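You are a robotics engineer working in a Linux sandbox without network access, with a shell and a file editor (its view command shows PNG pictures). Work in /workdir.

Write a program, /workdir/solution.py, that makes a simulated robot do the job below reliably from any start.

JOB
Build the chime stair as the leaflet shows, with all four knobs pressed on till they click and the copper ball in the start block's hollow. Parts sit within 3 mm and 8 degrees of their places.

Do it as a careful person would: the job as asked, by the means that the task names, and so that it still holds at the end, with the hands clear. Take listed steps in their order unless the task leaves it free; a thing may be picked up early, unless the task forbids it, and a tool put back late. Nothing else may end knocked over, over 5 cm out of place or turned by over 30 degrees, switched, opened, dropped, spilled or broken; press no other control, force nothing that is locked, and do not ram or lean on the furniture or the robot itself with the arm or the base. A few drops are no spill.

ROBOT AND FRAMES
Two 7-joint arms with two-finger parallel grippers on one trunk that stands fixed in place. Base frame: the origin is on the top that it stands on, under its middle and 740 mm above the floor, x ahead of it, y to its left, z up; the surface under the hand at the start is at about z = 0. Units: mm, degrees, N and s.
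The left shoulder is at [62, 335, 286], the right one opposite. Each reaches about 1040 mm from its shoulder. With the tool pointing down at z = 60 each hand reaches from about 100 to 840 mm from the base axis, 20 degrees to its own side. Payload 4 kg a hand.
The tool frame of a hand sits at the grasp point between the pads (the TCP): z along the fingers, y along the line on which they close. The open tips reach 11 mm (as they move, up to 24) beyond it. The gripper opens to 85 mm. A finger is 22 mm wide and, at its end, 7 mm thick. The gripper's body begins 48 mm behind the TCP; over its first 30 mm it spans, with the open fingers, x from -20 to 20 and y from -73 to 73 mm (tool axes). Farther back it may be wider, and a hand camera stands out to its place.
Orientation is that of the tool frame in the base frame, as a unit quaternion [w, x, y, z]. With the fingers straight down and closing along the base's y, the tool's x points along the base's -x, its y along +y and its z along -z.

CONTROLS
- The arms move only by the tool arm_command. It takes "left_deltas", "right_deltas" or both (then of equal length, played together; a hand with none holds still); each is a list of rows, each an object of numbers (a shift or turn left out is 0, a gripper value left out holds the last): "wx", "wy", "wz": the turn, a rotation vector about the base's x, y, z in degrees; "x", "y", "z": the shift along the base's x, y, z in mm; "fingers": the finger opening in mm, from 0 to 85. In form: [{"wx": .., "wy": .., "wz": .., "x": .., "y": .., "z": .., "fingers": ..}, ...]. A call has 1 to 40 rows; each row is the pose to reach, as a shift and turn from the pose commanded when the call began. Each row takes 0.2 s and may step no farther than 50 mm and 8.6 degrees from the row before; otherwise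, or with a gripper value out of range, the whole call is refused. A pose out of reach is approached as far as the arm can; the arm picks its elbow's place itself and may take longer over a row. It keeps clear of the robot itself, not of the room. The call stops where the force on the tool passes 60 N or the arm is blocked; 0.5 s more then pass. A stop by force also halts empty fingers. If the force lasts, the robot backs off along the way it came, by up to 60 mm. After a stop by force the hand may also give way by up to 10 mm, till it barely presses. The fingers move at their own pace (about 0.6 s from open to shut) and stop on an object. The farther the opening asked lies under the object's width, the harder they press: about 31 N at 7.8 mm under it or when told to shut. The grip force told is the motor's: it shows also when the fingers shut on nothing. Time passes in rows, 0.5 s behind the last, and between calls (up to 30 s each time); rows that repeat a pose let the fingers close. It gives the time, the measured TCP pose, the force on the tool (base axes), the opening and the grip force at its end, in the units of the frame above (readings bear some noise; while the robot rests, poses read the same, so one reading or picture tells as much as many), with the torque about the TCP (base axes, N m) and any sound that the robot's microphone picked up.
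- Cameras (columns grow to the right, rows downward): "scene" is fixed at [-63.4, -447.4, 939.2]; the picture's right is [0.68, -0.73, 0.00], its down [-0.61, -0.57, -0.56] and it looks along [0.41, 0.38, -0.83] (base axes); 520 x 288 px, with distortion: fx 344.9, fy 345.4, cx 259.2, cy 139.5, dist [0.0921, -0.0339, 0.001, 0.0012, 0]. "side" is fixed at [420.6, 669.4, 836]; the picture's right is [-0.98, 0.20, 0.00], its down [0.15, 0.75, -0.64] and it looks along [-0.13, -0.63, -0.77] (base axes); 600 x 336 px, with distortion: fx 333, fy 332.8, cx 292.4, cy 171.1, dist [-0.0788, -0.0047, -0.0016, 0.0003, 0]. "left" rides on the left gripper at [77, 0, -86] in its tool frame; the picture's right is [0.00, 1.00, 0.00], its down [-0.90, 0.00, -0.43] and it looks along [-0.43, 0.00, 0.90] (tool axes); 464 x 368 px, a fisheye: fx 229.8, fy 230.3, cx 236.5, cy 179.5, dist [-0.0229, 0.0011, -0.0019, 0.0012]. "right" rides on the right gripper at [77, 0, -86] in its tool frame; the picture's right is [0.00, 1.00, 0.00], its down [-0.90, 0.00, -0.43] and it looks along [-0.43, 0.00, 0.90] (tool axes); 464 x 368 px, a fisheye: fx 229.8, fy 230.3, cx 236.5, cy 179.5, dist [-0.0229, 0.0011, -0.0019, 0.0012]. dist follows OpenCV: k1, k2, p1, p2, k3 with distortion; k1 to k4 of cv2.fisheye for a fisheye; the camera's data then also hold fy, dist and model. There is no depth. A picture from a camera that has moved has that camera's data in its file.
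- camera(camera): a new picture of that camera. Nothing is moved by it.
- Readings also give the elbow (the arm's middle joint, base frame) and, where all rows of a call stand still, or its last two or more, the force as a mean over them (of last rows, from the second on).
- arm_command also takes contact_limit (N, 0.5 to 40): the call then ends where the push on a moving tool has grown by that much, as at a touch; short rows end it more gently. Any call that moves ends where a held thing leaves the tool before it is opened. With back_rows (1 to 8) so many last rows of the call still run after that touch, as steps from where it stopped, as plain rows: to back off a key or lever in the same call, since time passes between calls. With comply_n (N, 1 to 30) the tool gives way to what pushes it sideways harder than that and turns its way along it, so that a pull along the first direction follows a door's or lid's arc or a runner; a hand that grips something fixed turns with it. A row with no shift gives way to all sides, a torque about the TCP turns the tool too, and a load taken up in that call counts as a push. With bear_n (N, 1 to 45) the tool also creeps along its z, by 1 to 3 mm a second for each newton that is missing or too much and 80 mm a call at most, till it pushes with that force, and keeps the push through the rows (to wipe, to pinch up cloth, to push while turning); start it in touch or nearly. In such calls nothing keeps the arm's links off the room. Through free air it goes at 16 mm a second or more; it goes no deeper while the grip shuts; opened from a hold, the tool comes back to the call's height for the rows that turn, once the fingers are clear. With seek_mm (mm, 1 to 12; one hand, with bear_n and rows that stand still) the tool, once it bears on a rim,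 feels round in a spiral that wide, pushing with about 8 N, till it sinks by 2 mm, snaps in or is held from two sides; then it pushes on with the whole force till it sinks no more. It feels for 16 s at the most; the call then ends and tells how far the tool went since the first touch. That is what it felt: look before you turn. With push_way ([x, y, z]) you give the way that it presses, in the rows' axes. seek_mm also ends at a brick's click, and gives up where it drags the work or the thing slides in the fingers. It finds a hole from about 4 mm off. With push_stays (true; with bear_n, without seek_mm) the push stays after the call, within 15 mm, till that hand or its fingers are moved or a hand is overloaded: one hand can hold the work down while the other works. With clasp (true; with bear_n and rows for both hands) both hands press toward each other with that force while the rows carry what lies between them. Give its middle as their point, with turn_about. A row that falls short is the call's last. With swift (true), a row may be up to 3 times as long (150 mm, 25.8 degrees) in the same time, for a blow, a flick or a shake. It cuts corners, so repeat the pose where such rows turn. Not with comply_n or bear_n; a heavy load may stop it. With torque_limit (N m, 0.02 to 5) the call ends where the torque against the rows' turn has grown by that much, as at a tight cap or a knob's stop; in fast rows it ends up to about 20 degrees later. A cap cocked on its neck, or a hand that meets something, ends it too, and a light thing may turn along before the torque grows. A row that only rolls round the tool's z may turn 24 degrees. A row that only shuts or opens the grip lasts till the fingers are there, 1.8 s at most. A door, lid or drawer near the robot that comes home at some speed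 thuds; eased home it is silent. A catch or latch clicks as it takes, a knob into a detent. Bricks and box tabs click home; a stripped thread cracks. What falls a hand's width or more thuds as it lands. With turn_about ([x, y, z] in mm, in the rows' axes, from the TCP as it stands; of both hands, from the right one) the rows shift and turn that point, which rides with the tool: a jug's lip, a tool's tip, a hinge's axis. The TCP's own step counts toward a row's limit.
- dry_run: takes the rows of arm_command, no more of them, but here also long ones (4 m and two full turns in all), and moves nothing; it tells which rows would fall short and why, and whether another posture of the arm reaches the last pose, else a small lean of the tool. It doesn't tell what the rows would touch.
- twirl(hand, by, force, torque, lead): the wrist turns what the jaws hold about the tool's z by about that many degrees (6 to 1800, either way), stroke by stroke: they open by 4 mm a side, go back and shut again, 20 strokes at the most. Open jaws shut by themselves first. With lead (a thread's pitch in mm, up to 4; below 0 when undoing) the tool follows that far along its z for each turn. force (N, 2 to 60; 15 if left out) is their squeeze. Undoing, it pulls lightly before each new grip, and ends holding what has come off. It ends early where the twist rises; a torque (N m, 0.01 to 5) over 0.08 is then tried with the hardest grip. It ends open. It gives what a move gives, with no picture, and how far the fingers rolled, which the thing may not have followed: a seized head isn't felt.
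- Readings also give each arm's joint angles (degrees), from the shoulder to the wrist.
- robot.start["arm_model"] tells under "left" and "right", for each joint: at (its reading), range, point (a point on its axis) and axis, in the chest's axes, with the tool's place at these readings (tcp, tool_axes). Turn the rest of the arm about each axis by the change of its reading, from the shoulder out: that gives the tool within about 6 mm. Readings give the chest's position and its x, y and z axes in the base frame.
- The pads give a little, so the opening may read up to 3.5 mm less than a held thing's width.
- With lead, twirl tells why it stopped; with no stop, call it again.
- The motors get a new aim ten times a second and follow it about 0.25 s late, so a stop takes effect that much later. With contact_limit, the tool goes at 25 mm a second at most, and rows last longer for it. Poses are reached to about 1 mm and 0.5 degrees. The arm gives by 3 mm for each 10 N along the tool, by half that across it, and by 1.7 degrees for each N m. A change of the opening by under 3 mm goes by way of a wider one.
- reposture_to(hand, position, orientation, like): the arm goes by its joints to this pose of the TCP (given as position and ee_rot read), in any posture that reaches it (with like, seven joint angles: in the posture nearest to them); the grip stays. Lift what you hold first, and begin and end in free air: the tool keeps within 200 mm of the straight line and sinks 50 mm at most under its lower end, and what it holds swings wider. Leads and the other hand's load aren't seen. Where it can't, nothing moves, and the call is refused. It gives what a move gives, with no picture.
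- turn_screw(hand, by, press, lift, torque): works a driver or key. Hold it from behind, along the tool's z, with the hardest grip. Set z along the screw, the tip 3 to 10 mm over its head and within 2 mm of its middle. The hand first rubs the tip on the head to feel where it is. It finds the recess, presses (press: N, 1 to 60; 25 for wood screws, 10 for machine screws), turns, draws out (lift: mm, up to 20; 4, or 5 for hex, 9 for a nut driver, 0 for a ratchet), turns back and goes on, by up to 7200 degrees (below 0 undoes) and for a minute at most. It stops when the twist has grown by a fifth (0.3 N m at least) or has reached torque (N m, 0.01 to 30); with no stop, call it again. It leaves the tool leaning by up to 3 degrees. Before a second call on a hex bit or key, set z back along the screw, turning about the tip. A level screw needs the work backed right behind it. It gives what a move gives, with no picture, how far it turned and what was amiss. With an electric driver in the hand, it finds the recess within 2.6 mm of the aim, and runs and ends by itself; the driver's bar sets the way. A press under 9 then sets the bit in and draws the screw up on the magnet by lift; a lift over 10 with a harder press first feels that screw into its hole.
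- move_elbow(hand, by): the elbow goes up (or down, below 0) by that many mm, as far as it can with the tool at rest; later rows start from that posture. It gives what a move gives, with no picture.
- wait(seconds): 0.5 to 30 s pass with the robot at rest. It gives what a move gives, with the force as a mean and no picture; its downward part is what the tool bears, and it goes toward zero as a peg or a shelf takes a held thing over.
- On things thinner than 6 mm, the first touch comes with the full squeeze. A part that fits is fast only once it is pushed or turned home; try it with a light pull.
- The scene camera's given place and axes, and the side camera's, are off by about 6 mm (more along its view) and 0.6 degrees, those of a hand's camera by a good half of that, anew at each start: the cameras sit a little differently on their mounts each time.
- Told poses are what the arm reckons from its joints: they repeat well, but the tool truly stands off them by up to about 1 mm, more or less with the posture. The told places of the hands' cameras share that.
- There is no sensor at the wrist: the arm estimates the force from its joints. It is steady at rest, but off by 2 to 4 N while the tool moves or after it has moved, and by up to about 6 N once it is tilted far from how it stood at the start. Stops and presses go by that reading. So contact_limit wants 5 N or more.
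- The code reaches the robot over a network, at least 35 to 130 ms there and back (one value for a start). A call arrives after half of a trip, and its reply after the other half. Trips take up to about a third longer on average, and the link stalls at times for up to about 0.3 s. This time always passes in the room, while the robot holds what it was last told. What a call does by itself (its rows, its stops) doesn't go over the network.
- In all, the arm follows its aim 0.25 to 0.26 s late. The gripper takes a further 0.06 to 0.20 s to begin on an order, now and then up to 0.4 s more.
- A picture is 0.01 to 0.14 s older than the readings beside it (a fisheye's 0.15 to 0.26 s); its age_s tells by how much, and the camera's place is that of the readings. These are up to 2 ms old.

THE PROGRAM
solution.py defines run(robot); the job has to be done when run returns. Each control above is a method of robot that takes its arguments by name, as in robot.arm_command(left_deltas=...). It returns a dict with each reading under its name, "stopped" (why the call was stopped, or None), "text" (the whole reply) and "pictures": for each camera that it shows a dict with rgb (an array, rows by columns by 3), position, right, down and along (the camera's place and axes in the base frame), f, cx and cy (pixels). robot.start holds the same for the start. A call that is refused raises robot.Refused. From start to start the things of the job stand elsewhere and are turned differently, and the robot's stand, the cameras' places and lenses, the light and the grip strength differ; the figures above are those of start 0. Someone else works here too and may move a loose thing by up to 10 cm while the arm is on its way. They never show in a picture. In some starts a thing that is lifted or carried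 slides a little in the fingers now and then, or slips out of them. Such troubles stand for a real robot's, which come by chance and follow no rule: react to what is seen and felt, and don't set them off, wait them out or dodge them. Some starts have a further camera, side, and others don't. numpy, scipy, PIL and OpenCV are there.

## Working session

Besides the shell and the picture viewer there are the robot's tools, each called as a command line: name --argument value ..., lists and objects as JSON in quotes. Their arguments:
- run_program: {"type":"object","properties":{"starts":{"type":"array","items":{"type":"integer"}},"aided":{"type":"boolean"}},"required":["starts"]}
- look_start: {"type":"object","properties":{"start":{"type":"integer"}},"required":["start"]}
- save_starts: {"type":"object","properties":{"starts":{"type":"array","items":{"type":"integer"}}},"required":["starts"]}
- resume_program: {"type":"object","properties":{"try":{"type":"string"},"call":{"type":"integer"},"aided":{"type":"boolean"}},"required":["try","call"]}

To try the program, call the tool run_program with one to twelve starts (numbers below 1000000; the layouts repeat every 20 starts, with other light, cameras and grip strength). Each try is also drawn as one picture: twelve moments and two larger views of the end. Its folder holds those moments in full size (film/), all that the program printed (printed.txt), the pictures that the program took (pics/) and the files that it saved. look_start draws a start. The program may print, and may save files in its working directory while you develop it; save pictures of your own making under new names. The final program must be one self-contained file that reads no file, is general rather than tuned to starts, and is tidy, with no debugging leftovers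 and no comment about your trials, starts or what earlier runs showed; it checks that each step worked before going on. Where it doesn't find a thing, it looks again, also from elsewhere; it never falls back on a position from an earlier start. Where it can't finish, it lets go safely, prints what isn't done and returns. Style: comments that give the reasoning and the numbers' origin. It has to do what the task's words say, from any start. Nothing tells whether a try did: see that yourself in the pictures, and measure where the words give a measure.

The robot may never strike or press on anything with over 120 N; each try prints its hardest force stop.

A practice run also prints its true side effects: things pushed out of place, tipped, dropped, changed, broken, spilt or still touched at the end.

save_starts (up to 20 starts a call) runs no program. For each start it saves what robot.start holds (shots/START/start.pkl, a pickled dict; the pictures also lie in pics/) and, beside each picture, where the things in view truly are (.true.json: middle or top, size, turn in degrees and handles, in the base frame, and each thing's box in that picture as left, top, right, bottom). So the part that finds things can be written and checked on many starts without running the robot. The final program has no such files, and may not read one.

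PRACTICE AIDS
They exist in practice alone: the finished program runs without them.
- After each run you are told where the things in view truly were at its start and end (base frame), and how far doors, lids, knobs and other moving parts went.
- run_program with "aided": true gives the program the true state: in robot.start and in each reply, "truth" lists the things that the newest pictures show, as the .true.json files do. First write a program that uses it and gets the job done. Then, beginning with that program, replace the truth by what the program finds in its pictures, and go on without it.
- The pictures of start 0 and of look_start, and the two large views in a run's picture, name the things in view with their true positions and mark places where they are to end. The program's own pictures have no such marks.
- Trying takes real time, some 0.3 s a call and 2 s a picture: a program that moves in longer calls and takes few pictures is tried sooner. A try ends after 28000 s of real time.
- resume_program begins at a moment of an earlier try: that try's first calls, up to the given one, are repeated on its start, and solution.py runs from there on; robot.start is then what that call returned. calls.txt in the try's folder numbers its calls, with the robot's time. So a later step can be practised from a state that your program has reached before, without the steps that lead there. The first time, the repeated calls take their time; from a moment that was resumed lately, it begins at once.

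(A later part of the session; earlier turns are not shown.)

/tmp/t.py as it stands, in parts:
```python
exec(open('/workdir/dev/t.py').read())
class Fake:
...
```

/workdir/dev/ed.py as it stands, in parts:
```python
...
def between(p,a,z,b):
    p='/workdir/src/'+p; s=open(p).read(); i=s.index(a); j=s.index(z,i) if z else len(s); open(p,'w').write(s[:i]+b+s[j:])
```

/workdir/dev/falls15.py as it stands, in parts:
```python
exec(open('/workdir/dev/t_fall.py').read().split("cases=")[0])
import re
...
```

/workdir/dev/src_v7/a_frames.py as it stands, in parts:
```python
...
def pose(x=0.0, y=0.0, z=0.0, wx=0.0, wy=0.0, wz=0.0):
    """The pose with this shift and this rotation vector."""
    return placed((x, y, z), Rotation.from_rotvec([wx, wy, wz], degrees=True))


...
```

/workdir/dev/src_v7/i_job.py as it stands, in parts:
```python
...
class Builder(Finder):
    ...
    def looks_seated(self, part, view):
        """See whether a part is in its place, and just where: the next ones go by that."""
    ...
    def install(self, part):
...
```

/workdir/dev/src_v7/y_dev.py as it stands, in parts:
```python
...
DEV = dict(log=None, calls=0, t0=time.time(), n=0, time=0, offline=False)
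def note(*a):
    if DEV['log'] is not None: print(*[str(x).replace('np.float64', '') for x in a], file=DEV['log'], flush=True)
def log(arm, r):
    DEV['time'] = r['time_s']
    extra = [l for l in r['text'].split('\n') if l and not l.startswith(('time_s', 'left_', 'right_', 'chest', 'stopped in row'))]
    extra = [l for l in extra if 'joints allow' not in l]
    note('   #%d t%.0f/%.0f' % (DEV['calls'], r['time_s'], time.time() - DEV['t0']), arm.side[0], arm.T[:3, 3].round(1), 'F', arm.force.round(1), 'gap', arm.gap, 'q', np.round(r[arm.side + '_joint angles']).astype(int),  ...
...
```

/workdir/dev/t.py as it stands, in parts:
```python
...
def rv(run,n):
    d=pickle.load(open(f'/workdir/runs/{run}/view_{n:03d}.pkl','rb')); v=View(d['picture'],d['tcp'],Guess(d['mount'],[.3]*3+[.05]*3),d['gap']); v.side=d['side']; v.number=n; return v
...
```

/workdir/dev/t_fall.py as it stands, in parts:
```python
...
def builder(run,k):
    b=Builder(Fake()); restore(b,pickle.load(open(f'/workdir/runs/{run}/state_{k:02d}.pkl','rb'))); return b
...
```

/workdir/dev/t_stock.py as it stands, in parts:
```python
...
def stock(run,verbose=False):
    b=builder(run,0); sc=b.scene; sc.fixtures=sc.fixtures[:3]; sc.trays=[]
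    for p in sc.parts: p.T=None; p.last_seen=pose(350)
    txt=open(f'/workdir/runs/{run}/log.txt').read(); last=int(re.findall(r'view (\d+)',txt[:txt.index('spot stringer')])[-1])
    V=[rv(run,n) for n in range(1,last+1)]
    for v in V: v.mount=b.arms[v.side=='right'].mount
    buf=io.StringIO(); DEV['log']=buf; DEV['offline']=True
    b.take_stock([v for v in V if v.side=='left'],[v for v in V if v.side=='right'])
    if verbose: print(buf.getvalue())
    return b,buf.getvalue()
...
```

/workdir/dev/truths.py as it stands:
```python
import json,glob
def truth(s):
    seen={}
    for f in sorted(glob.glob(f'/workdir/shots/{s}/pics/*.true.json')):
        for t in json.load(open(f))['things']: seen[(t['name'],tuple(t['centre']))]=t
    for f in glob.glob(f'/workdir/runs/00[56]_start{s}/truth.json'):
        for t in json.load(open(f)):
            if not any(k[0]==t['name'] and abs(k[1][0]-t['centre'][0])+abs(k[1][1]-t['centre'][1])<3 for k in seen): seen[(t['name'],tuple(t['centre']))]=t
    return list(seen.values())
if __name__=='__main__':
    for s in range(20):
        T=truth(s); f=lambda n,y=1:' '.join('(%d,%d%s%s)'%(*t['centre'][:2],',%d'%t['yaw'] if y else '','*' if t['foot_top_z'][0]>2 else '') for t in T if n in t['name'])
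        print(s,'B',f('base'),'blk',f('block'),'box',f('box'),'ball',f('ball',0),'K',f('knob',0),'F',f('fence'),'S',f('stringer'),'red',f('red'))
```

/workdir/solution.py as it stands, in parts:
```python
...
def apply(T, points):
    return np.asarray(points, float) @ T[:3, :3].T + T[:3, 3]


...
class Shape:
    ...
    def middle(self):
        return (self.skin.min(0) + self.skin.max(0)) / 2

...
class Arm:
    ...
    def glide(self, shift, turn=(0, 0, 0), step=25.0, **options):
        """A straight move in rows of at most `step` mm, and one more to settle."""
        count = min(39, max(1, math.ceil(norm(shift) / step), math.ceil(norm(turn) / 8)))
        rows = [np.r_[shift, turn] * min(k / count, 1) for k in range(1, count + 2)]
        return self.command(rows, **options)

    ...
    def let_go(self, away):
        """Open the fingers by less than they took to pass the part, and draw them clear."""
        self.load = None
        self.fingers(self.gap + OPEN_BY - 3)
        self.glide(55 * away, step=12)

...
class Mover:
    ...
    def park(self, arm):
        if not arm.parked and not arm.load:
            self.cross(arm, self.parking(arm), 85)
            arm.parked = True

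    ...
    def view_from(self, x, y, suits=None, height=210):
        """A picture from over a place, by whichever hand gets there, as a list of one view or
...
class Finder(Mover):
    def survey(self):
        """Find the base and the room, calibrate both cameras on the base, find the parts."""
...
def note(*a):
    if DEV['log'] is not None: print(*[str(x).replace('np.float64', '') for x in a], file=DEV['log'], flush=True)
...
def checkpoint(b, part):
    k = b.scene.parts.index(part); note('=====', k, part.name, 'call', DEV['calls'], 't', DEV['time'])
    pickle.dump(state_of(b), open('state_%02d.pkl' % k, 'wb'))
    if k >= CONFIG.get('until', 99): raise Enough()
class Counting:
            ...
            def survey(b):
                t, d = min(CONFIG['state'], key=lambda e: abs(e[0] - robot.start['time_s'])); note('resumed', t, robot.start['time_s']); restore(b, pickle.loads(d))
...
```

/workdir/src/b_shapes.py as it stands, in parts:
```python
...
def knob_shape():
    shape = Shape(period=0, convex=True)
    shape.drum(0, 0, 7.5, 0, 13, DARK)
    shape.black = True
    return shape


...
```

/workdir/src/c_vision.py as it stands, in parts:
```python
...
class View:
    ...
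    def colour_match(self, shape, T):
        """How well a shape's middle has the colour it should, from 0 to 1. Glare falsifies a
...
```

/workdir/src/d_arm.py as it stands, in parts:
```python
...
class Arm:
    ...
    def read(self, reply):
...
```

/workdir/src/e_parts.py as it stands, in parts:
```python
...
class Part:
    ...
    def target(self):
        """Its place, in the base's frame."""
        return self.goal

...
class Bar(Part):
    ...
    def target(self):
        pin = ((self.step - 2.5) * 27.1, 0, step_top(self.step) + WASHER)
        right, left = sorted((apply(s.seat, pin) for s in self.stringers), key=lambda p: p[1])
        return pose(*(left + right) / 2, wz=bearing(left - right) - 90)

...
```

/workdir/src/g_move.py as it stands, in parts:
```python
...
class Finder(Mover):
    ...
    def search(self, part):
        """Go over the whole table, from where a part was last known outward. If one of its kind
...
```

```bash
cd /workdir && export OMP_NUM_THREADS=1 OPENBLAS_NUM_THREADS=1 && grep -A1 "^spot knob" runs/015_start72/log.txt | grep find | head -1 | cut -c1-300; cat > /tmp/v.py <<'E'
exec(open('/workdir/dev/t.py').read())
import re
K=knob_shape(); out=[]
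for f in sorted(glob.glob('/workdir/runs/01[45]*/log.txt')):
    run=f.split('/')[-2]; txt=open(f).read().replace('np.float64',''); last=int(re.findall(r'view (\d+)',txt[:txt.index('spot stringer')])[-1]); V=[rv(run,n) for n in range(1,last+1)]
    l=txt[txt.index('spot knob'):].split('\n')[1]
    for m in re.finditer(r'\(\(?([\d.]+)\)?, \[([-\d.]+), ([-\d.]+), ([-\d.]+)',l):
        T=pose(*map(float,m.groups()[1:])); c=max(v.colour_match(K,T) for v in V)
        if c<.9: out.append((round(c,2),float(m[1]),run[-2:],m.groups()[1:]))
for o in sorted(out): print(o)
E
python3 /tmp/v.py
```

```text
find [((0.95), [482.0, -135.2, -0.2], -0.4), ((0.92), [162.5, -287.1, 0.1], 0.1), ((0.89), [246.2, -477.0, 0.1], 0.2), ((0.81), [481.8, -212.2, 4.0], 0.0), ((0.7), [427.5, -212.9, 4.0], 0.0), ((0.57), [294.5, 215.6, 4.3], 0.1)] next [(0.49)]
(0.01, 0.6, '58', ('407.9', '-214.6', '3.9'))
(0.06, 0.55, '66', ('367.1', '199.6', '4.2'))
(0.08, 0.57, '70', ('215.3', '101.8', '-0.5'))
(0.1, 0.7, '53', ('426.2', '-409.6', '3.9'))
(0.17, 0.61, '55', ('466.1', '330.8', '3.8'))
(0.21, 0.61, '63', ('410.1', '227.7', '4.2'))
(0.24, 0.6, '74', ('481.0', '-460.7', '4.0'))
(0.41, 0.57, '56', ('98.5', '-366.5', '-0.0'))
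(0.72, 0.82, '68', ('363.5', '-189.5', '4.0'))
(0.9, 0.59, '75', ('406.8', '398.0', '4.0'))
(0.9, 0.69, '69', ('428.1', '-112.3', '4.1'))
```

```bash
cd /workdir && export OMP_NUM_THREADS=1 OPENBLAS_NUM_THREADS=1 && cat > /tmp/v.py <<'E'
import sys; sys.argv=['x']
exec(open('/workdir/dev/t_fall.py').read().split('cases=')[0])
import re,io,os
DEV['offline']=True
for f in sorted(glob.glob('/workdir/runs/01[34]*/log.txt')):
    run=f.split('/')[-2]; txt=open(f).read()
    if not os.path.exists(f'/workdir/runs/{run}/state_16.pkl') or 'inspect ball' not in txt[txt.index('===== 16'):]: continue
    n=int(re.findall(r'view (\d+)',txt)[-1]); b=builder(run,16); sc=b.scene; p=sc.parts[16]; p.T=None; p.seat=p.target(); v=rv(run,n); out=[]
    for p in sc.parts:
        buf=io.StringIO(); DEV['log']=buf; s=p.seat; ok=b.looks_seated(p,v); p.seat=s
        m=re.search(r'inspect .*? ([\d.]+) \[',buf.getvalue()); out.append(m[1][1:]+('' if ok else '!'))
    print(run[-2:],' '.join(out),flush=True)
E
python3 /tmp/v.py
```

```text
51 .0! .05! .67 .78 .72 .69 .8 .86 .86 .72 .69 .83 .78 .8 .68 .64 .78
53 .18! .15! .46! .8 .85 .87 .88 .85 .62 .0! .69 .82 .66 .8 .78 .0! .0!
57 .06! .27! .55 .68 .75 .8 .56 .55! .76 .0! .69 .63 .64 .72 .75 .62 .0!
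58 .12! .19! .46 .79 .86 .86 .84 .78 .58 .0! .75 .62 .82 .75 .78 .0! .0!
62 .38! .52 .65 .69 .73 .79 .55 .8 .84 .0! .72 .62 .6 .8 .78 .0! .0!
63 .41 .51 .57 .66 .73 .78 .82 .55 .84 .0! .75 .64 .61 .72 .8 .0! .0!
68 .15! .31! .0! .74 .87 .86 .88 .85 .63 .0! .69 .86 .84 .78 .8 .0! .0!
```

```bash
cd /workdir && export OMP_NUM_THREADS=1 OPENBLAS_NUM_THREADS=1 && python3 - <<'E'
exec(open('dev/ed.py').read())
between('i_job.py','    def build(self):',None,'''    def review(self):
        """A later step may have shaken an earlier part: look from over each end and the middle.
        The bars hide the stringers. Only the ball can be put back with the fences on."""
        scene = self.scene
        missed = [part for part in scene.parts if not isinstance(part, Stringer)]
        for x in (-115, 115, 0):
            for view in self.view_from(*apply(scene.base, x * X)[:2]) if missed else []:
                missed = [part for part in missed if not self.looks_seated(part, view)]
        for part in missed:
            part.seat, part.last_seen, part.strayed = None, scene.base @ part.seat, True
        if scene.ball in missed:
            self.install(scene.ball)

    def build(self):
        self.survey()
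        for part in self.scene.parts:
            if part.seat is not None: continue  #DBG
            checkpoint(self, part)  #DBG
            self.install(part)
        self.review()

    def lay_down(self):
        """The last resort for a part that can't be put back: straight down till it touches."""
        for arm in self.arms:
            if arm.load:
                arm.glide(-arm.T[2, 3] * Z, step=5, contact_limit=7)
                arm.let_go(Z)

    def finish(self):
        for step in (self.put_back, self.lay_down,
                     lambda: self.park(self.left), lambda: self.park(self.right)):
            try:
                step()
            except Trouble as trouble:
                print(f'While clearing the hands: {trouble}.')
        missing = [part.name for part in self.scene.parts if part.seat is None]
        print('Not in place: ' + ', '.join(missing) if missing else 'The chime stair is built.')


def run(robot):
    builder = Builder(robot)
    try:
        builder.build()
    except Exception as error:              # whatever it is, the hands must let go and get clear
        print(f'Stopping: {error}.')
        if isinstance(error, Enough): raise  #DBG
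        note(traceback.format_exc())  #DBG
    builder.finish()


''')
E
cat dev/build.py dev/brief.py | cut -c1-220; python3 dev/build.py && python3 -c "import ast;ast.parse(open('solution.py').read())"
```

```text
import sys,glob,re
args=dict(a.split('=') for a in sys.argv[1:] if '=' in a); final='final' in sys.argv
src=''.join(open(f).read() for f in sorted(glob.glob('/workdir/src/[a-x]_*.py')))
if final: src=''.join(l for l in src.splitlines(True) if '#DBG' not in l)
else:
    cfg={}
    if 'until' in args: cfg['until']=int(args['until'])
    if 'state' in args:      # state=RUN:K,RUN:K
        cfg['state']=[]
        for a in args['state'].split(','):
            r,k=a.split(':'); l=[l for l in open(f'/workdir/runs/{r}/log.txt') if l.startswith('===== %s '%k)][0].split()
            print(r,'call',l[-3],'t',l[-1]); cfg['state'].append((float(l[-1]),open(f'/workdir/runs/{r}/state_{int(k):02d}.pkl','rb').read()))
    src+=open('/workdir/src/y_dev.py').read()+'CONFIG = %r\n'%cfg
    if 'extra' in args: src+=open(args['extra']).read()
compile(src,'s','exec'); open('/workdir/solution.py','w').write(src); print(len(src.splitlines()),'lines')
import sys,re,glob
def n(s): return [float(x) for x in s.split()]
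runs=[r.split('/')[-1] for a in sys.argv[1:] if a!='-q' for r in sorted(glob.glob('/workdir/runs/'+a+('*' if '_' not in a else '')),key=lambda r:int(r.split('start')[-1]))]
for run in runs:
    out=''
    for l in open(f'/workdir/runs/{run}/log.txt'):
        B=[x for x in re.findall(r'\[([-\d. e]+)\]',l)]; w=l.split()
        sh=lambda: (re.search(r' (-?\d\.\d+|0) ',l.strip()+' ') or [0,'?'])[1].lstrip('0')
        if l.startswith('====='): out+='\n'+w[1]+' '+w[2][:6]
        elif l.startswith('calibrated'): out+=' cal%.2f'%float(w[1])
        elif l.startswith('plan'): out+=' '+('L' if ' left ' in l else 'R')+('' if l.strip().endswith('None') else '(detour)')
        elif l.startswith('sight'): out+=' s'+sh()
        elif l.startswith('stair else'): out+=' E'+sh()
        elif l.startswith('stair'): out+=' w'+sh()
        elif l.startswith('line_up'):
            ld=n(B[0]); out+='/'+sh()+('<SLID %.1f,%.1f,%.1f r%.1f>'%(*ld[:3],ld[4]) if max(abs(x) for x in ld[:3])>1.5 or abs(ld[4])>2 else '')
        elif l.startswith('aligned'): end=float(w[-1])
        elif l.startswith('descended'): o=n(B[0]); out+=' D%.1f'%(o[2]-end)
        elif l.startswith(('sought','pressed')): o=n(B[0]); out+=' %s%.1f'%(w[0][:4].upper(),o[2])
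        elif l.startswith('felt'): out+=' F%.1f'%n(B[0])[2]
        elif l.startswith('inspect'): out+='/i'+sh()
        elif l.startswith('ball at'): out+=' ball'+sh()
        elif l.startswith('TROUBLE'): out+=' !'+l[8:].strip()[-30:]+'!'
        elif l.startswith('END'): out+=' END %.0f/%.0f'%(float(w[1]),float(w[2]))
        elif l.startswith('Traceback'): out+=' !TRACEBACK!'
        if 'left the tool' in l: out+=' <LEFT TOOL>'
        if re.search('heard',l): out+=' <'+l.split('heard:')[1].strip()[:14]+'>'
    L=out.split('\n')
    if '-q' in sys.argv: L=[l for i,l in enumerate(L) if i==0 or re.search(r'!|SLID|LEFT|thud| E\.|detour|D.*D[-\d]|END',l)]
    print(run,'\n   '.join(L))
2455 lines
```

run_program --starts '[76,77,78,79,80,81,82,83,84,85,86,87]'

```text
start 76: the program ran to its end; ended at 1442 s after 748 calls; force stops 0; side effects: none; picture: runs/016_start76/film.png
truly, at the start (base frame, mm): chime stair base middle [240.0, 98.0, 11.0], turned 174.0 degrees; stepped stringer middle [401.0, 390.0, 42.0], turned -85.0 degrees; stepped stringer middle [455.0, 394.0, 42.0], turned -85.0 degrees; start block middle [639.0, -176.0, 53.0], turned -32.0 degrees; end box middle [353.0, -280.0, 29.0], turned 10.0 degrees; red chime bar middle [282.0, 355.0, 16.0], turned -85.0 degrees; orange chime bar middle [270.0, 505.0, 16.0], turned -85.0 degrees; yellow chime bar middle [290.0, 255.0, 16.0], turned -85.0 degrees; green chime bar middle [274.0, 455.0, 16.0], turned -85.0 degrees; blue chime bar middle [286.0, 305.0, 16.0], turned -85.0 degrees; purple chime bar middle [278.0, 405.0, 16.0], turned -85.0 degrees; copper ball middle [300.0, -237.0, 10.0], turned 32.0 degrees; sloping fence middle [427.0, -210.0, 46.0], turned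 -90.0 degrees; sloping fence middle [481.0, -210.0, 46.0], turned -90.0 degrees; push-on knob middle [179.0, -96.0, 7.0], turned -178.0 degrees; push-on knob middle [432.0, -82.0, 11.0], turned -97.0 degrees
truly, at the end (base frame, mm): chime stair base middle [240.0, 98.0, 11.0], turned 174.0 degrees; stepped stringer middle [237.0, 63.0, 54.0], turned 169.0 degrees; stepped stringer middle [244.0, 133.0, 54.0], turned 179.0 degrees; start block middle [346.0, 88.0, 69.0], turned 174.0 degrees; end box middle [135.0, 108.0, 41.0], turned 174.0 degrees; red chime bar middle [308.0, 91.0, 85.0], turned 175.0 degrees; orange chime bar middle [281.0, 94.0, 77.0], turned 175.0 degrees; yellow chime bar middle [254.0, 98.0, 69.0], turned 175.0 degrees; green chime bar middle [227.0, 99.0, 61.0], turned 175.0 degrees; blue chime bar middle [200.0, 102.0, 53.0], turned 175.0 degrees; purple chime bar middle [173.0, 104.0, 45.0], turned 175.0 degrees; sloping fence middle [243.0, 114.0, 80.0], turned 174.0 degrees; sloping fence middle [240.0, 82.0, 80.0], turned 175.0 degrees; push-on knob middle [145.0, 124.0, 65.0], turned 167.0 degrees; push-on knob middle [432.0, -82.0, 11.0], turned -97.0 degrees; push-on knob middle [337.0, 73.0, 122.0], turned 132.0 degrees
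The knob: it is not where it was.
The knob: no way to take it was found.
The knob: the robot refused a move (it found no way there; nothing moved).
The knob: the robot refused a move (it found no way there; nothing moved).
The knob: the robot refused a move (it found no way there; nothing moved).
The knob: the robot refused a move (it found no way there; nothing moved).
The knob: the robot refused a move (it found no way there; nothing moved).
The knob: the robot refused a move (it found no way there; nothing moved).
The knob: the robot refused a move (it found no way there; nothing moved).
The knob: the robot refused a move (it found no way there; nothing moved).
The knob: the robot refused a move (it found no way there; nothing moved).
The knob: the robot refused a move (it found no way there; nothing moved).
The knob: the robot refused a move (it found no way there; nothing moved).
The knob: the robot refused a move (it found no way there; nothing moved).
Stopping: the knob could not be built in.
Not in place: knob

start 77: the program ran to its end; ended at 1214 s after 677 calls; force stops 0; side effects: none; picture: runs/016_start77/film.png
truly, at the start (base frame, mm): chime stair base middle [362.0, -118.0, 11.0], turned 149.0 degrees; stepped stringer middle [414.0, 217.0, 42.0], turned -87.0 degrees; stepped stringer middle [468.0, 220.0, 42.0], turned -87.0 degrees; start block middle [305.0, -338.0, 57.0], turned -64.0 degrees; end box middle [637.0, -361.0, 25.0], turned -83.0 degrees; red chime bar middle [294.0, 185.0, 16.0], turned -87.0 degrees; orange chime bar middle [285.0, 334.0, 16.0], turned -87.0 degrees; yellow chime bar middle [300.0, 85.0, 16.0], turned -87.0 degrees; green chime bar middle [288.0, 284.0, 16.0], turned -87.0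 degrees; blue chime bar middle [297.0, 135.0, 16.0], turned -87.0 degrees; purple chime bar middle [291.0, 235.0, 16.0], turned -87.0 degrees; copper ball middle [211.0, -582.0, 6.0], turned 170.0 degrees; sloping fence middle [427.0, -410.0, 46.0], turned -90.0 degrees; sloping fence middle [481.0, -410.0, 46.0], turned -90.0 degrees; push-on knob middle [175.0, -395.0, 7.0], turned -4.0 degrees; push-on knob middle [298.0, -443.0, 11.0], turned -46.0 degrees
truly, at the end (base frame, mm): chime stair base middle [362.0, -118.0, 11.0], turned 149.0 degrees; stepped stringer middle [380.0, -88.0, 54.0], turned 154.0 degrees; stepped stringer middle [344.0, -148.0, 54.0], turned 144.0 degrees; start block middle [453.0, -173.0, 69.0], turned 149.0 degrees; red chime bar middle [419.0, -153.0, 85.0], turned 149.0 degrees; orange chime bar middle [397.0, -140.0, 77.0], turned 149.0 degrees; yellow chime bar middle [373.0, -125.0, 69.0], turned 150.0 degrees; green chime bar middle [350.0, -112.0, 61.0], turned 150.0 degrees; blue chime bar middle [328.0, -98.0, 53.0], turned 150.0 degrees; purple chime bar middle [304.0, -84.0, 45.0], turned 150.0 degrees; copper ball middle [464.0, -179.0, 98.0], turned -161.0 degrees; sloping fence middle [355.0, -132.0, 80.0], turned 149.0 degrees; sloping fence middle [371.0, -105.0, 80.0], turned 149.0 degrees; push-on knob middle [438.0, -182.0, 122.0], turned 36.0 degrees; push-on knob middle [270.0, -81.0, 65.0], turned 64.0 degrees; push-on knob middle [455.0, -155.0, 122.0], turned -146.0 degrees
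The chime stair is built.

start 78: the program ran to its end; ended at 1190 s after 659 calls; force stops 0; side effects: none; picture: runs/016_start78/film.png
truly, at the start (base frame, mm): chime stair base middle [306.0, 50.0, 11.0], turned -26.0 degrees; stepped stringer middle [361.0, 350.0, 42.0], turned -89.0 degrees; stepped stringer middle [415.0, 351.0, 42.0], turned -89.0 degrees; start block middle [130.0, -206.0, 53.0], turned 130.0 degrees; end box middle [346.0, -317.0, 29.0], turned -125.0 degrees; red chime bar middle [239.0, 323.0, 16.0], turned -89.0 degrees; orange chime bar middle [237.0, 473.0, 16.0], turned -89.0 degrees; yellow chime bar middle [240.0, 223.0, 16.0], turned -89.0 degrees; green chime bar middle [237.0, 423.0, 16.0], turned -89.0 degrees; blue chime bar middle [240.0, 273.0, 16.0], turned -89.0 degrees; purple chime bar middle [238.0, 373.0, 16.0], turned -89.0 degrees; copper ball middle [394.0, -254.0, 10.0], turned 101.0 degrees; sloping fence middle [310.0, -213.0, 46.0], turned 0.0 degrees; sloping fence middle [310.0, -159.0, 46.0], turned 0.0 degrees; push-on knob middle [381.0, -105.0, 7.0], turned -99.0 degrees; push-on knob middle [470.0, -243.0, 7.0], turned 120.0 degrees
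truly, at the end (base frame, mm): chime stair base middle [306.0, 50.0, 11.0], turned -26.0 degrees; stepped stringer middle [291.0, 18.0, 54.0], turned -22.0 degrees; stepped stringer middle [322.0, 82.0, 54.0], turned -31.0 degrees; start block middle [211.0, 97.0, 69.0], turned -26.0 degrees; end box middle [401.0, 4.0, 41.0], turned -26.0 degrees; red chime bar middle [246.0, 80.0, 85.0], turned -26.0 degrees; orange chime bar middle [270.0, 68.0, 77.0], turned -26.0 degrees; yellow chime bar middle [295.0, 57.0, 69.0], turned -26.0 degrees; green chime bar middle [319.0, 44.0, 61.0], turned -26.0 degrees; blue chime bar middle [343.0, 32.0, 53.0], turned -26.0 degrees; purple chime bar middle [367.0, 20.0, 45.0], turned -26.0 degrees; sloping fence middle [299.0, 36.0, 80.0], turned -26.0 degrees; sloping fence middle [313.0, 65.0, 80.0], turned -26.0 degrees; push-on knob middle [226.0, 108.0, 122.0], turned -74.0 degrees; push-on knob middle [211.0, 79.0, 122.0], turned -180.0 degrees; push-on knob middle [401.0, 21.0, 65.0], turned -178.0 degrees
The knob: it is not where it was.
The chime stair is built.

start 79: the program ran to its end; ended at 1123 s after 651 calls; force stops 0; side effects: none; picture: runs/016_start79/film.png
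truly, at the start (base frame, mm): chime stair base middle [341.0, -110.0, 11.0], turned -91.0 degrees; stepped stringer middle [402.0, 243.0, 42.0], turned -83.0 degrees; stepped stringer middle [456.0, 249.0, 42.0], turned -83.0 degrees; start block middle [164.0, -68.0, 53.0], turned -43.0 degrees; end box middle [189.0, -183.0, 25.0], turned -108.0 degrees; red chime bar middle [284.0, 204.0, 16.0], turned -83.0 degrees; orange chime bar middle [267.0, 353.0, 16.0], turned -83.0 degrees; yellow chime bar middle [295.0, 105.0, 16.0], turned -83.0 degrees; green chime bar middle [273.0, 303.0, 16.0], turned -83.0 degrees; blue chime bar middle [290.0, 154.0, 16.0], turned -83.0 degrees; purple chime bar middle [278.0, 254.0, 16.0], turned -83.0 degrees; copper ball middle [261.0, -598.0, 6.0], turned 68.0 degrees; sloping fence middle [427.0, -410.0, 46.0], turned -90.0 degrees; sloping fence middle [481.0, -410.0, 46.0], turned -90.0 degrees; push-on knob middle [257.0, -526.0, 11.0], turned -21.0 degrees; push-on knob middle [454.0, -241.0, 7.0], turned -86.0 degrees
truly, at the end (base frame, mm): chime stair base middle [341.0, -110.0, 11.0], turned -91.0 degrees; stepped stringer middle [376.0, -111.0, 54.0], turned -96.0 degrees; stepped stringer middle [306.0, -110.0, 54.0], turned -86.0 degrees; start block middle [343.0, -4.0, 69.0], turned -91.0 degrees; end box middle [339.0, -216.0, 41.0], turned -91.0 degrees; red chime bar middle [343.0, -43.0, 85.0], turned -90.0 degrees; orange chime bar middle [342.0, -70.0, 77.0], turned -90.0 degrees; yellow chime bar middle [342.0, -97.0, 69.0], turned -91.0 degrees; green chime bar middle [341.0, -123.0, 61.0], turned -90.0 degrees; blue chime bar middle [341.0, -151.0, 53.0], turned -91.0 degrees; purple chime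 bar middle [340.0, -178.0, 45.0], turned -91.0 degrees; copper ball middle [343.0, 9.0, 98.0], turned -143.0 degrees; sloping fence middle [357.0, -109.0, 80.0], turned -91.0 degrees; sloping fence middle [325.0, -109.0, 80.0], turned -91.0 degrees; push-on knob middle [356.0, -208.0, 65.0], turned 39.0 degrees; push-on knob middle [359.0, -12.0, 122.0], turned -125.0 degrees
The chime stair is built.

start 80: the program ran to its end; ended at 1146 s after 653 calls; force stops 0; side effects: none; picture: runs/016_start80/film.png
truly, at the start (base frame, mm): chime stair base middle [325.0, -7.0, 11.0], turned -85.0 degrees; stepped stringer middle [410.0, 298.0, 42.0], turned -91.0 degrees; stepped stringer middle [464.0, 297.0, 42.0], turned -91.0 degrees; start block middle [484.0, -80.0, 53.0], turned 5.0 degrees; end box middle [187.0, -172.0, 25.0], turned -176.0 degrees; red chime bar middle [288.0, 274.0, 16.0], turned -91.0 degrees; orange chime bar middle [290.0, 424.0, 16.0], turned -91.0 degrees; yellow chime bar middle [287.0, 174.0, 16.0], turned -91.0 degrees; green chime bar middle [289.0, 374.0, 16.0], turned -91.0 degrees; blue chime bar middle [287.0, 224.0, 16.0], turned -91.0 degrees; purple chime bar middle [289.0, 324.0, 16.0], turned -91.0 degrees; copper ball middle [389.0, -242.0, 10.0], turned 158.0 degrees; sloping fence middle [427.0, -310.0, 46.0], turned -90.0 degrees; sloping fence middle [481.0, -310.0, 46.0], turned -90.0 degrees; push-on knob middle [134.0, -411.0, 7.0], turned -176.0 degrees; push-on knob middle [465.0, 58.0, 7.0], turned -57.0 degrees
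truly, at the end (base frame, mm): chime stair base middle [325.0, -7.0, 11.0], turned -85.0 degrees; stepped stringer middle [290.0, -10.0, 54.0], turned -80.0 degrees; stepped stringer middle [360.0, -4.0, 54.0], turned -90.0 degrees; start block middle [316.0, 99.0, 69.0], turned -85.0 degrees; end box middle [334.0, -113.0, 41.0], turned -85.0 degrees; red chime bar middle [319.0, 60.0, 85.0], turned -85.0 degrees; orange chime bar middle [322.0, 33.0, 77.0], turned -85.0 degrees; yellow chime bar middle [324.0, 6.0, 69.0], turned -85.0 degrees; green chime bar middle [326.0, -20.0, 61.0], turned -85.0 degrees; blue chime bar middle [328.0, -47.0, 53.0], turned -85.0 degrees; purple chime bar middle [331.0, -74.0, 45.0], turned -85.0 degrees; copper ball middle [315.0, 111.0, 98.0], turned -128.0 degrees; sloping fence middle [309.0, -8.0, 80.0], turned -85.0 degrees; sloping fence middle [341.0, -5.0, 80.0], turned -85.0 degrees; push-on knob middle [317.0, -106.0, 65.0], turned 171.0 degrees; push-on knob middle [349.0, -104.0, 65.0], turned -92.0 degrees
The chime stair is built.

start 81: the program ran to its end; ended at 1334 s after 724 calls; force stops 0; side effects: none; picture: runs/016_start81/film.png
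truly, at the start (base frame, mm): chime stair base middle [326.0, -7.0, 11.0], turned -91.0 degrees; stepped stringer middle [411.0, 315.0, 42.0], turned -92.0 degrees; stepped stringer middle [465.0, 314.0, 42.0], turned -92.0 degrees; start block middle [332.0, -405.0, 57.0], turned 12.0 degrees; end box middle [163.0, -326.0, 25.0], turned 138.0 degrees; red chime bar middle [288.0, 294.0, 16.0], turned -92.0 degrees; orange chime bar middle [292.0, 443.0, 16.0], turned -92.0 degrees; yellow chime bar middle [286.0, 194.0, 16.0], turned -92.0 degrees; green chime bar middle [291.0, 393.0, 16.0], turned -92.0 degrees; blue chime bar middle [287.0, 244.0, 16.0], turned -92.0 degrees; purple chime bar middle [290.0, 343.0, 16.0], turned -92.0 degrees; copper ball middle [339.0, -190.0, 10.0], turned -85.0 degrees; sloping fence middle [427.0, -310.0, 46.0], turned -90.0 degrees; sloping fence middle [481.0, -310.0, 46.0], turned -90.0 degrees; push-on knob middle [523.0, -274.0, 7.0], turned 166.0 degrees; push-on knob middle [430.0, -10.0, 7.0], turned 165.0 degrees
truly, at the end (base frame, mm): chime stair base middle [326.0, -7.0, 11.0], turned -91.0 degrees; stepped stringer middle [362.0, -7.0, 54.0], turned -96.0 degrees; stepped stringer middle [291.0, -7.0, 54.0], turned -86.0 degrees; start block middle [328.0, 100.0, 69.0], turned -91.0 degrees; end box middle [325.0, -112.0, 41.0], turned -91.0 degrees; red chime bar middle [328.0, 61.0, 85.0], turned -91.0 degrees; orange chime bar middle [327.0, 34.0, 77.0], turned -90.0 degrees; yellow chime bar middle [327.0, 6.0, 69.0], turned -90.0 degrees; green chime bar middle [326.0, -21.0, 61.0], turned -90.0 degrees; blue chime bar middle [327.0, -48.0, 53.0], turned -90.0 degrees; purple chime bar middle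 [326.0, -74.0, 45.0], turned -90.0 degrees; copper ball middle [327.0, 112.0, 98.0], turned -75.0 degrees; sloping fence middle [311.0, -6.0, 80.0], turned -91.0 degrees; sloping fence middle [343.0, -6.0, 80.0], turned -91.0 degrees; push-on knob middle [341.0, -105.0, 65.0], turned 104.0 degrees; push-on knob middle [312.0, 92.0, 122.0], turned -136.0 degrees
The end box: it is not where it was.
The knob: it slipped out of the fingers.
The chime stair is built.

start 82: the program ran to its end; ended at 1311 s after 716 calls; force stops 0; side effects: none; picture: runs/016_start82/film.png
truly, at the start (base frame, mm): chime stair base middle [241.0, 13.0, 11.0], turned -179.0 degrees; stepped stringer middle [409.0, 282.0, 42.0], turned -88.0 degrees; stepped stringer middle [463.0, 285.0, 42.0], turned -88.0 degrees; start block middle [330.0, -304.0, 57.0], turned 87.0 degrees; end box middle [179.0, -347.0, 25.0], turned 71.0 degrees; red chime bar middle [288.0, 253.0, 16.0], turned -88.0 degrees; orange chime bar middle [282.0, 402.0, 16.0], turned -88.0 degrees; yellow chime bar middle [292.0, 153.0, 16.0], turned -88.0 degrees; green chime bar middle [284.0, 352.0, 16.0], turned -88.0 degrees; blue chime bar middle [290.0, 203.0, 16.0], turned -88.0 degrees; purple chime bar middle [286.0, 302.0, 16.0], turned -88.0 degrees; copper ball middle [353.0, -399.0, 10.0], turned 82.0 degrees; sloping fence middle [427.0, -310.0, 46.0], turned -90.0 degrees; sloping fence middle [481.0, -310.0, 46.0], turned -90.0 degrees; push-on knob middle [226.0, -257.0, 11.0], turned -13.0 degrees; push-on knob middle [302.0, -362.0, 11.0], turned -130.0 degrees
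truly, at the end (base frame, mm): chime stair base middle [241.0, 13.0, 11.0], turned -179.0 degrees; stepped stringer middle [241.0, 48.0, 54.0], turned -175.0 degrees; stepped stringer middle [241.0, -23.0, 54.0], turned 176.0 degrees; start block middle [347.0, 14.0, 69.0], turned -179.0 degrees; end box middle [135.0, 12.0, 41.0], turned -180.0 degrees; red chime bar middle [309.0, 13.0, 85.0], turned -180.0 degrees; orange chime bar middle [282.0, 13.0, 77.0], turned -180.0 degrees; yellow chime bar middle [254.0, 12.0, 69.0], turned -180.0 degrees; green chime bar middle [228.0, 12.0, 61.0], turned -179.0 degrees; blue chime bar middle [200.0, 12.0, 53.0], turned -180.0 degrees; purple chime bar middle [173.0, 11.0, 45.0], turned -180.0 degrees; copper ball middle [360.0, 14.0, 98.0], turned 103.0 degrees; sloping fence middle [241.0, 29.0, 80.0], turned -179.0 degrees; sloping fence middle [241.0, -3.0, 80.0], turned -179.0 degrees; push-on knob middle [143.0, -4.0, 65.0], turned 64.0 degrees; push-on knob middle [339.0, 30.0, 122.0], turned -133.0 degrees
The stringer: it slipped out of the fingers.
The fence: it slipped out of the fingers.
The chime stair is built.

start 83: the program ran to its end; ended at 1217 s after 654 calls; force stops 0; side effects: none; picture: runs/016_start83/film.png
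truly, at the start (base frame, mm): chime stair base middle [238.0, 30.0, 11.0], turned 178.0 degrees; stepped stringer middle [401.0, 309.0, 42.0], turned -85.0 degrees; stepped stringer middle [455.0, 314.0, 42.0], turned -85.0 degrees; start block middle [460.0, -18.0, 53.0], turned -97.0 degrees; end box middle [274.0, -496.0, 25.0], turned -130.0 degrees; red chime bar middle [282.0, 274.0, 16.0], turned -85.0 degrees; orange chime bar middle [269.0, 424.0, 16.0], turned -85.0 degrees; yellow chime bar middle [290.0, 174.0, 16.0], turned -85.0 degrees; green chime bar middle [273.0, 374.0, 16.0], turned -85.0 degrees; blue chime bar middle [286.0, 224.0, 16.0], turned -85.0 degrees; purple chime bar middle [278.0, 324.0, 16.0], turned -85.0 degrees; copper ball middle [340.0, -378.0, 10.0], turned -80.0 degrees; sloping fence middle [427.0, -310.0, 46.0], turned -90.0 degrees; sloping fence middle [481.0, -310.0, 46.0], turned -90.0 degrees; push-on knob middle [421.0, 82.0, 7.0], turned -6.0 degrees; push-on knob middle [175.0, -360.0, 7.0], turned 82.0 degrees
truly, at the end (base frame, mm): chime stair base middle [238.0, 30.0, 11.0], turned 178.0 degrees; stepped stringer middle [240.0, 66.0, 54.0], turned -178.0 degrees; stepped stringer middle [237.0, -5.0, 54.0], turned 173.0 degrees; start block middle [344.0, 26.0, 69.0], turned 178.0 degrees; end box middle [132.0, 35.0, 41.0], turned 177.0 degrees; red chime bar middle [306.0, 27.0, 85.0], turned 177.0 degrees; orange chime bar middle [279.0, 28.0, 77.0], turned 178.0 degrees; yellow chime bar middle [252.0, 29.0, 69.0], turned 177.0 degrees; green chime bar middle [225.0, 31.0, 61.0], turned 177.0 degrees; blue chime bar middle [198.0, 33.0, 53.0], turned 177.0 degrees; purple chime bar middle [171.0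, 33.0, 45.0], turned 177.0 degrees; copper ball middle [357.0, 25.0, 98.0], turned -80.0 degrees; sloping fence middle [239.0, 46.0, 80.0], turned 178.0 degrees; sloping fence middle [238.0, 14.0, 80.0], turned 177.0 degrees; push-on knob middle [337.0, 42.0, 122.0], turned 15.0 degrees; push-on knob middle [141.0, 51.0, 65.0], turned -32.0 degrees
The chime stair is built.

start 84: the program ran to its end; ended at 1231 s after 690 calls; force stops 0; side effects: none; picture: runs/016_start84/film.png
truly, at the start (base frame, mm): chime stair base middle [320.0, -105.0, 11.0], turned -90.0 degrees; stepped stringer middle [403.0, 237.0, 42.0], turned -83.0 degrees; stepped stringer middle [456.0, 244.0, 42.0], turned -83.0 degrees; start block middle [251.0, -461.0, 57.0], turned 59.0 degrees; end box middle [193.0, -209.0, 25.0], turned 3.0 degrees; red chime bar middle [285.0, 198.0, 16.0], turned -83.0 degrees; orange chime bar middle [267.0, 347.0, 16.0], turned -83.0 degrees; yellow chime bar middle [297.0, 99.0, 16.0], turned -83.0 degrees; green chime bar middle [273.0, 297.0, 16.0], turned -83.0 degrees; blue chime bar middle [291.0, 148.0, 16.0], turned -83.0 degrees; purple chime bar middle [279.0, 247.0, 16.0], turned -83.0 degrees; copper ball middle [307.0, -246.0, 6.0], turned 14.0 degrees; sloping fence middle [427.0, -410.0, 46.0], turned -90.0 degrees; sloping fence middle [481.0, -410.0, 46.0], turned -90.0 degrees; push-on knob middle [322.0, -433.0, 11.0], turned 40.0 degrees; push-on knob middle [629.0, -420.0, 7.0], turned 97.0 degrees
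truly, at the end (base frame, mm): chime stair base middle [320.0, -105.0, 11.0], turned -90.0 degrees; stepped stringer middle [356.0, -105.0, 54.0], turned -95.0 degrees; stepped stringer middle [285.0, -105.0, 54.0], turned -85.0 degrees; start block middle [320.0, 1.0, 69.0], turned -90.0 degrees; end box middle [320.0, -211.0, 41.0], turned -90.0 degrees; red chime bar middle [320.0, -37.0, 85.0], turned -89.0 degrees; orange chime bar middle [321.0, -65.0, 77.0], turned -89.0 degrees; yellow chime bar middle [321.0, -92.0, 69.0], turned -89.0 degrees; green chime bar middle [320.0, -118.0, 61.0], turned -89.0 degrees; blue chime bar middle [321.0, -146.0, 53.0], turned -90.0 degrees; purple chime bar middle [321.0, -173.0, 45.0], turned -89.0 degrees; copper ball middle [319.0, 13.0, 98.0], turned 54.0 degrees; sloping fence middle [336.0, -104.0, 80.0], turned -90.0 degrees; sloping fence middle [304.0, -104.0, 80.0], turned -90.0 degrees; push-on knob middle [336.0, -203.0, 65.0], turned 59.0 degrees; push-on knob middle [336.0, -7.0, 122.0], turned 178.0 degrees
The ball: the fingers have no room.
The chime stair is built.

start 85: the program ran to its end; ended at 2375 s after 1035 calls; force stops 0; side effects: none; picture: runs/016_start85/film.png
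truly, at the start (base frame, mm): chime stair base middle [270.0, -55.0, 11.0], turned -90.0 degrees; stepped stringer middle [358.0, 266.0, 42.0], turned -89.0 degrees; stepped stringer middle [412.0, 267.0, 42.0], turned -89.0 degrees; start block middle [611.0, -319.0, 53.0], turned 160.0 degrees; end box middle [411.0, -13.0, 25.0], turned 147.0 degrees; red chime bar middle [236.0, 239.0, 16.0], turned -89.0 degrees; orange chime bar middle [234.0, 389.0, 16.0], turned -89.0 degrees; yellow chime bar middle [238.0, 139.0, 16.0], turned -89.0 degrees; green chime bar middle [235.0, 339.0, 16.0], turned -89.0 degrees; blue chime bar middle [237.0, 189.0, 16.0], turned -89.0 degrees; purple chime bar middle [235.0, 289.0, 16.0], turned -89.0 degrees; copper ball middle [136.0, -165.0, 6.0], turned 179.0 degrees; sloping fence middle [377.0, -360.0, 46.0], turned -90.0 degrees; sloping fence middle [431.0, -360.0, 46.0], turned -90.0 degrees; push-on knob middle [321.0, -542.0, 7.0], turned 172.0 degrees; push-on knob middle [160.0, -58.0, 7.0], turned 29.0 degrees
truly, at the end (base frame, mm): chime stair base middle [270.0, -55.0, 11.0], turned -90.0 degrees; stepped stringer middle [235.0, -55.0, 54.0], turned -85.0 degrees; stepped stringer middle [305.0, -55.0, 54.0], turned -95.0 degrees; start block middle [270.0, 51.0, 69.0], turned -90.0 degrees; end box middle [270.0, -161.0, 41.0], turned -90.0 degrees; red chime bar middle [270.0, 12.0, 85.0], turned -90.0 degrees; orange chime bar middle [270.0, -15.0, 77.0], turned -89.0 degrees; yellow chime bar middle [271.0, -42.0, 69.0], turned -90.0 degrees; green chime bar middle [271.0, -69.0, 61.0], turned -89.0 degrees; blue chime bar middle [270.0, -95.0, 53.0], turned -89.0 degrees; purple chime bar middle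 [270.0, -123.0, 45.0], turned -89.0 degrees; sloping fence middle [254.0, -55.0, 80.0], turned -90.0 degrees; sloping fence middle [286.0, -55.0, 80.0], turned -90.0 degrees; push-on knob middle [286.0, -153.0, 65.0], turned -12.0 degrees; push-on knob middle [254.0, -153.0, 65.0], turned 71.0 degrees; fence parts tray middle [315.0, -360.0, 37.0], turned -90.0 degrees
The end box: it is not where it was.
The ball: it is not where it was.
The ball: it lies otherwise than it seemed.
The ball: it lies otherwise than it seemed.
The ball: something is in the way.
The ball: it lies otherwise than it seemed.
The ball: it is not where it was.
The ball: no way to take it was found.
The ball: it is not where it was.
The ball: it is not where it was.
The ball: it is not where it was.
The ball: it is not where it was.
The ball: it is not where it was.
The ball: it is not where it was.
The ball: it is not where it was.
Stopping: the ball could not be built in.
Not in place: ball

start 86: the program ran to its end; ended at 1242 s after 652 calls; force stops 0; side effects: none; picture: runs/016_start86/film.png
truly, at the start (base frame, mm): chime stair base middle [349.0, -55.0, 11.0], turned -86.0 degrees; stepped stringer middle [363.0, 282.0, 42.0], turned -88.0 degrees; stepped stringer middle [417.0, 283.0, 42.0], turned -88.0 degrees; start block middle [142.0, 42.0, 53.0], turned -109.0 degrees; end box middle [536.0, -329.0, 25.0], turned -62.0 degrees; red chime bar middle [241.0, 254.0, 16.0], turned -88.0 degrees; orange chime bar middle [237.0, 404.0, 16.0], turned -88.0 degrees; yellow chime bar middle [244.0, 154.0, 16.0], turned -88.0 degrees; green chime bar middle [239.0, 354.0, 16.0], turned -88.0 degrees; blue chime bar middle [243.0, 204.0, 16.0],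 turned -88.0 degrees; purple chime bar middle [240.0, 304.0, 16.0], turned -88.0 degrees; copper ball middle [195.0, -349.0, 10.0], turned -84.0 degrees; sloping fence middle [377.0, -360.0, 46.0], turned -90.0 degrees; sloping fence middle [431.0, -360.0, 46.0], turned -90.0 degrees; push-on knob middle [226.0, -494.0, 11.0], turned -22.0 degrees; push-on knob middle [342.0, -295.0, 11.0], turned 16.0 degrees
truly, at the end (base frame, mm): chime stair base middle [349.0, -55.0, 11.0], turned -86.0 degrees; stepped stringer middle [314.0, -57.0, 54.0], turned -81.0 degrees; stepped stringer middle [384.0, -53.0, 54.0], turned -91.0 degrees; start block middle [342.0, 51.0, 69.0], turned -86.0 degrees; end box middle [356.0, -160.0, 41.0], turned -86.0 degrees; red chime bar middle [345.0, 12.0, 85.0], turned -86.0 degrees; orange chime bar middle [347.0, -15.0, 77.0], turned -87.0 degrees; yellow chime bar middle [349.0, -42.0, 69.0], turned -87.0 degrees; green chime bar middle [350.0, -69.0, 61.0], turned -86.0 degrees; blue chime bar middle [352.0, -95.0, 53.0], turned -87.0 degrees; purple chime bar middle [354.0, -122.0, 45.0], turned -87.0 degrees; copper ball middle [341.0, 63.0, 98.0], turned -165.0 degrees; sloping fence middle [333.0, -55.0, 80.0], turned -86.0 degrees; sloping fence middle [365.0, -53.0, 80.0], turned -86.0 degrees; push-on knob middle [371.0, -151.0, 65.0], turned -151.0 degrees; push-on knob middle [339.0, -153.0, 65.0], turned 103.0 degrees
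The chime stair is built.

start 87: the program ran to its end; ended at 1110 s after 652 calls; force stops 0; side effects: none; picture: runs/016_start87/film.png
truly, at the start (base frame, mm): chime stair base middle [345.0, -26.0, 11.0], turned 177.0 degrees; stepped stringer middle [427.0, 250.0, 42.0], turned -90.0 degrees; stepped stringer middle [481.0, 250.0, 42.0], turned -90.0 degrees; start block middle [393.0, -163.0, 53.0], turned 162.0 degrees; end box middle [163.0, -324.0, 25.0], turned -67.0 degrees; red chime bar middle [305.0, 225.0, 16.0], turned -90.0 degrees; orange chime bar middle [305.0, 375.0, 16.0], turned -90.0 degrees; yellow chime bar middle [305.0, 125.0, 16.0], turned -90.0 degrees; green chime bar middle [305.0, 325.0, 16.0], turned -90.0 degrees; blue chime bar middle [305.0, 175.0, 16.0], turned -90.0 degrees; purple chime bar middle [305.0, 275.0, 16.0], turned -90.0 degrees; copper ball middle [150.0, -513.0, 6.0], turned -153.0 degrees; sloping fence middle [427.0, -360.0, 46.0], turned -90.0 degrees; sloping fence middle [481.0, -360.0, 46.0], turned -90.0 degrees; push-on knob middle [453.0, -166.0, 7.0], turned 84.0 degrees; push-on knob middle [326.0, -409.0, 11.0], turned 93.0 degrees
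truly, at the end (base frame, mm): chime stair base middle [345.0, -26.0, 11.0], turned 177.0 degrees; stepped stringer middle [343.0, -61.0, 54.0], turned 172.0 degrees; stepped stringer middle [347.0, 9.0, 54.0], turned -178.0 degrees; start block middle [451.0, -31.0, 69.0], turned 177.0 degrees; end box middle [239.0, -21.0, 41.0], turned 177.0 degrees; red chime bar middle [412.0, -29.0, 85.0], turned 177.0 degrees; orange chime bar middle [385.0, -29.0, 77.0], turned 177.0 degrees; yellow chime bar middle [358.0, -27.0, 69.0], turned 177.0 degrees; green chime bar middle [331.0, -26.0, 61.0], turned 177.0 degrees; blue chime bar middle [305.0, -25.0, 53.0], turned 177.0 degrees; purple chime bar middle [277.0, -23.0, 45.0], turned 177.0 degrees; copper ball middle [463.0, -31.0, 98.0], turned 86.0 degrees; sloping fence middle [346.0, -10.0, 80.0], turned 177.0 degrees; sloping fence middle [345.0, -42.0, 80.0], turned 177.0 degrees; push-on knob middle [248.0, -5.0, 65.0], turned 83.0 degrees; push-on knob middle [444.0, -14.0, 122.0], turned 152.0 degrees
The purple bar: it slipped out of the fingers.
The chime stair is built.
```

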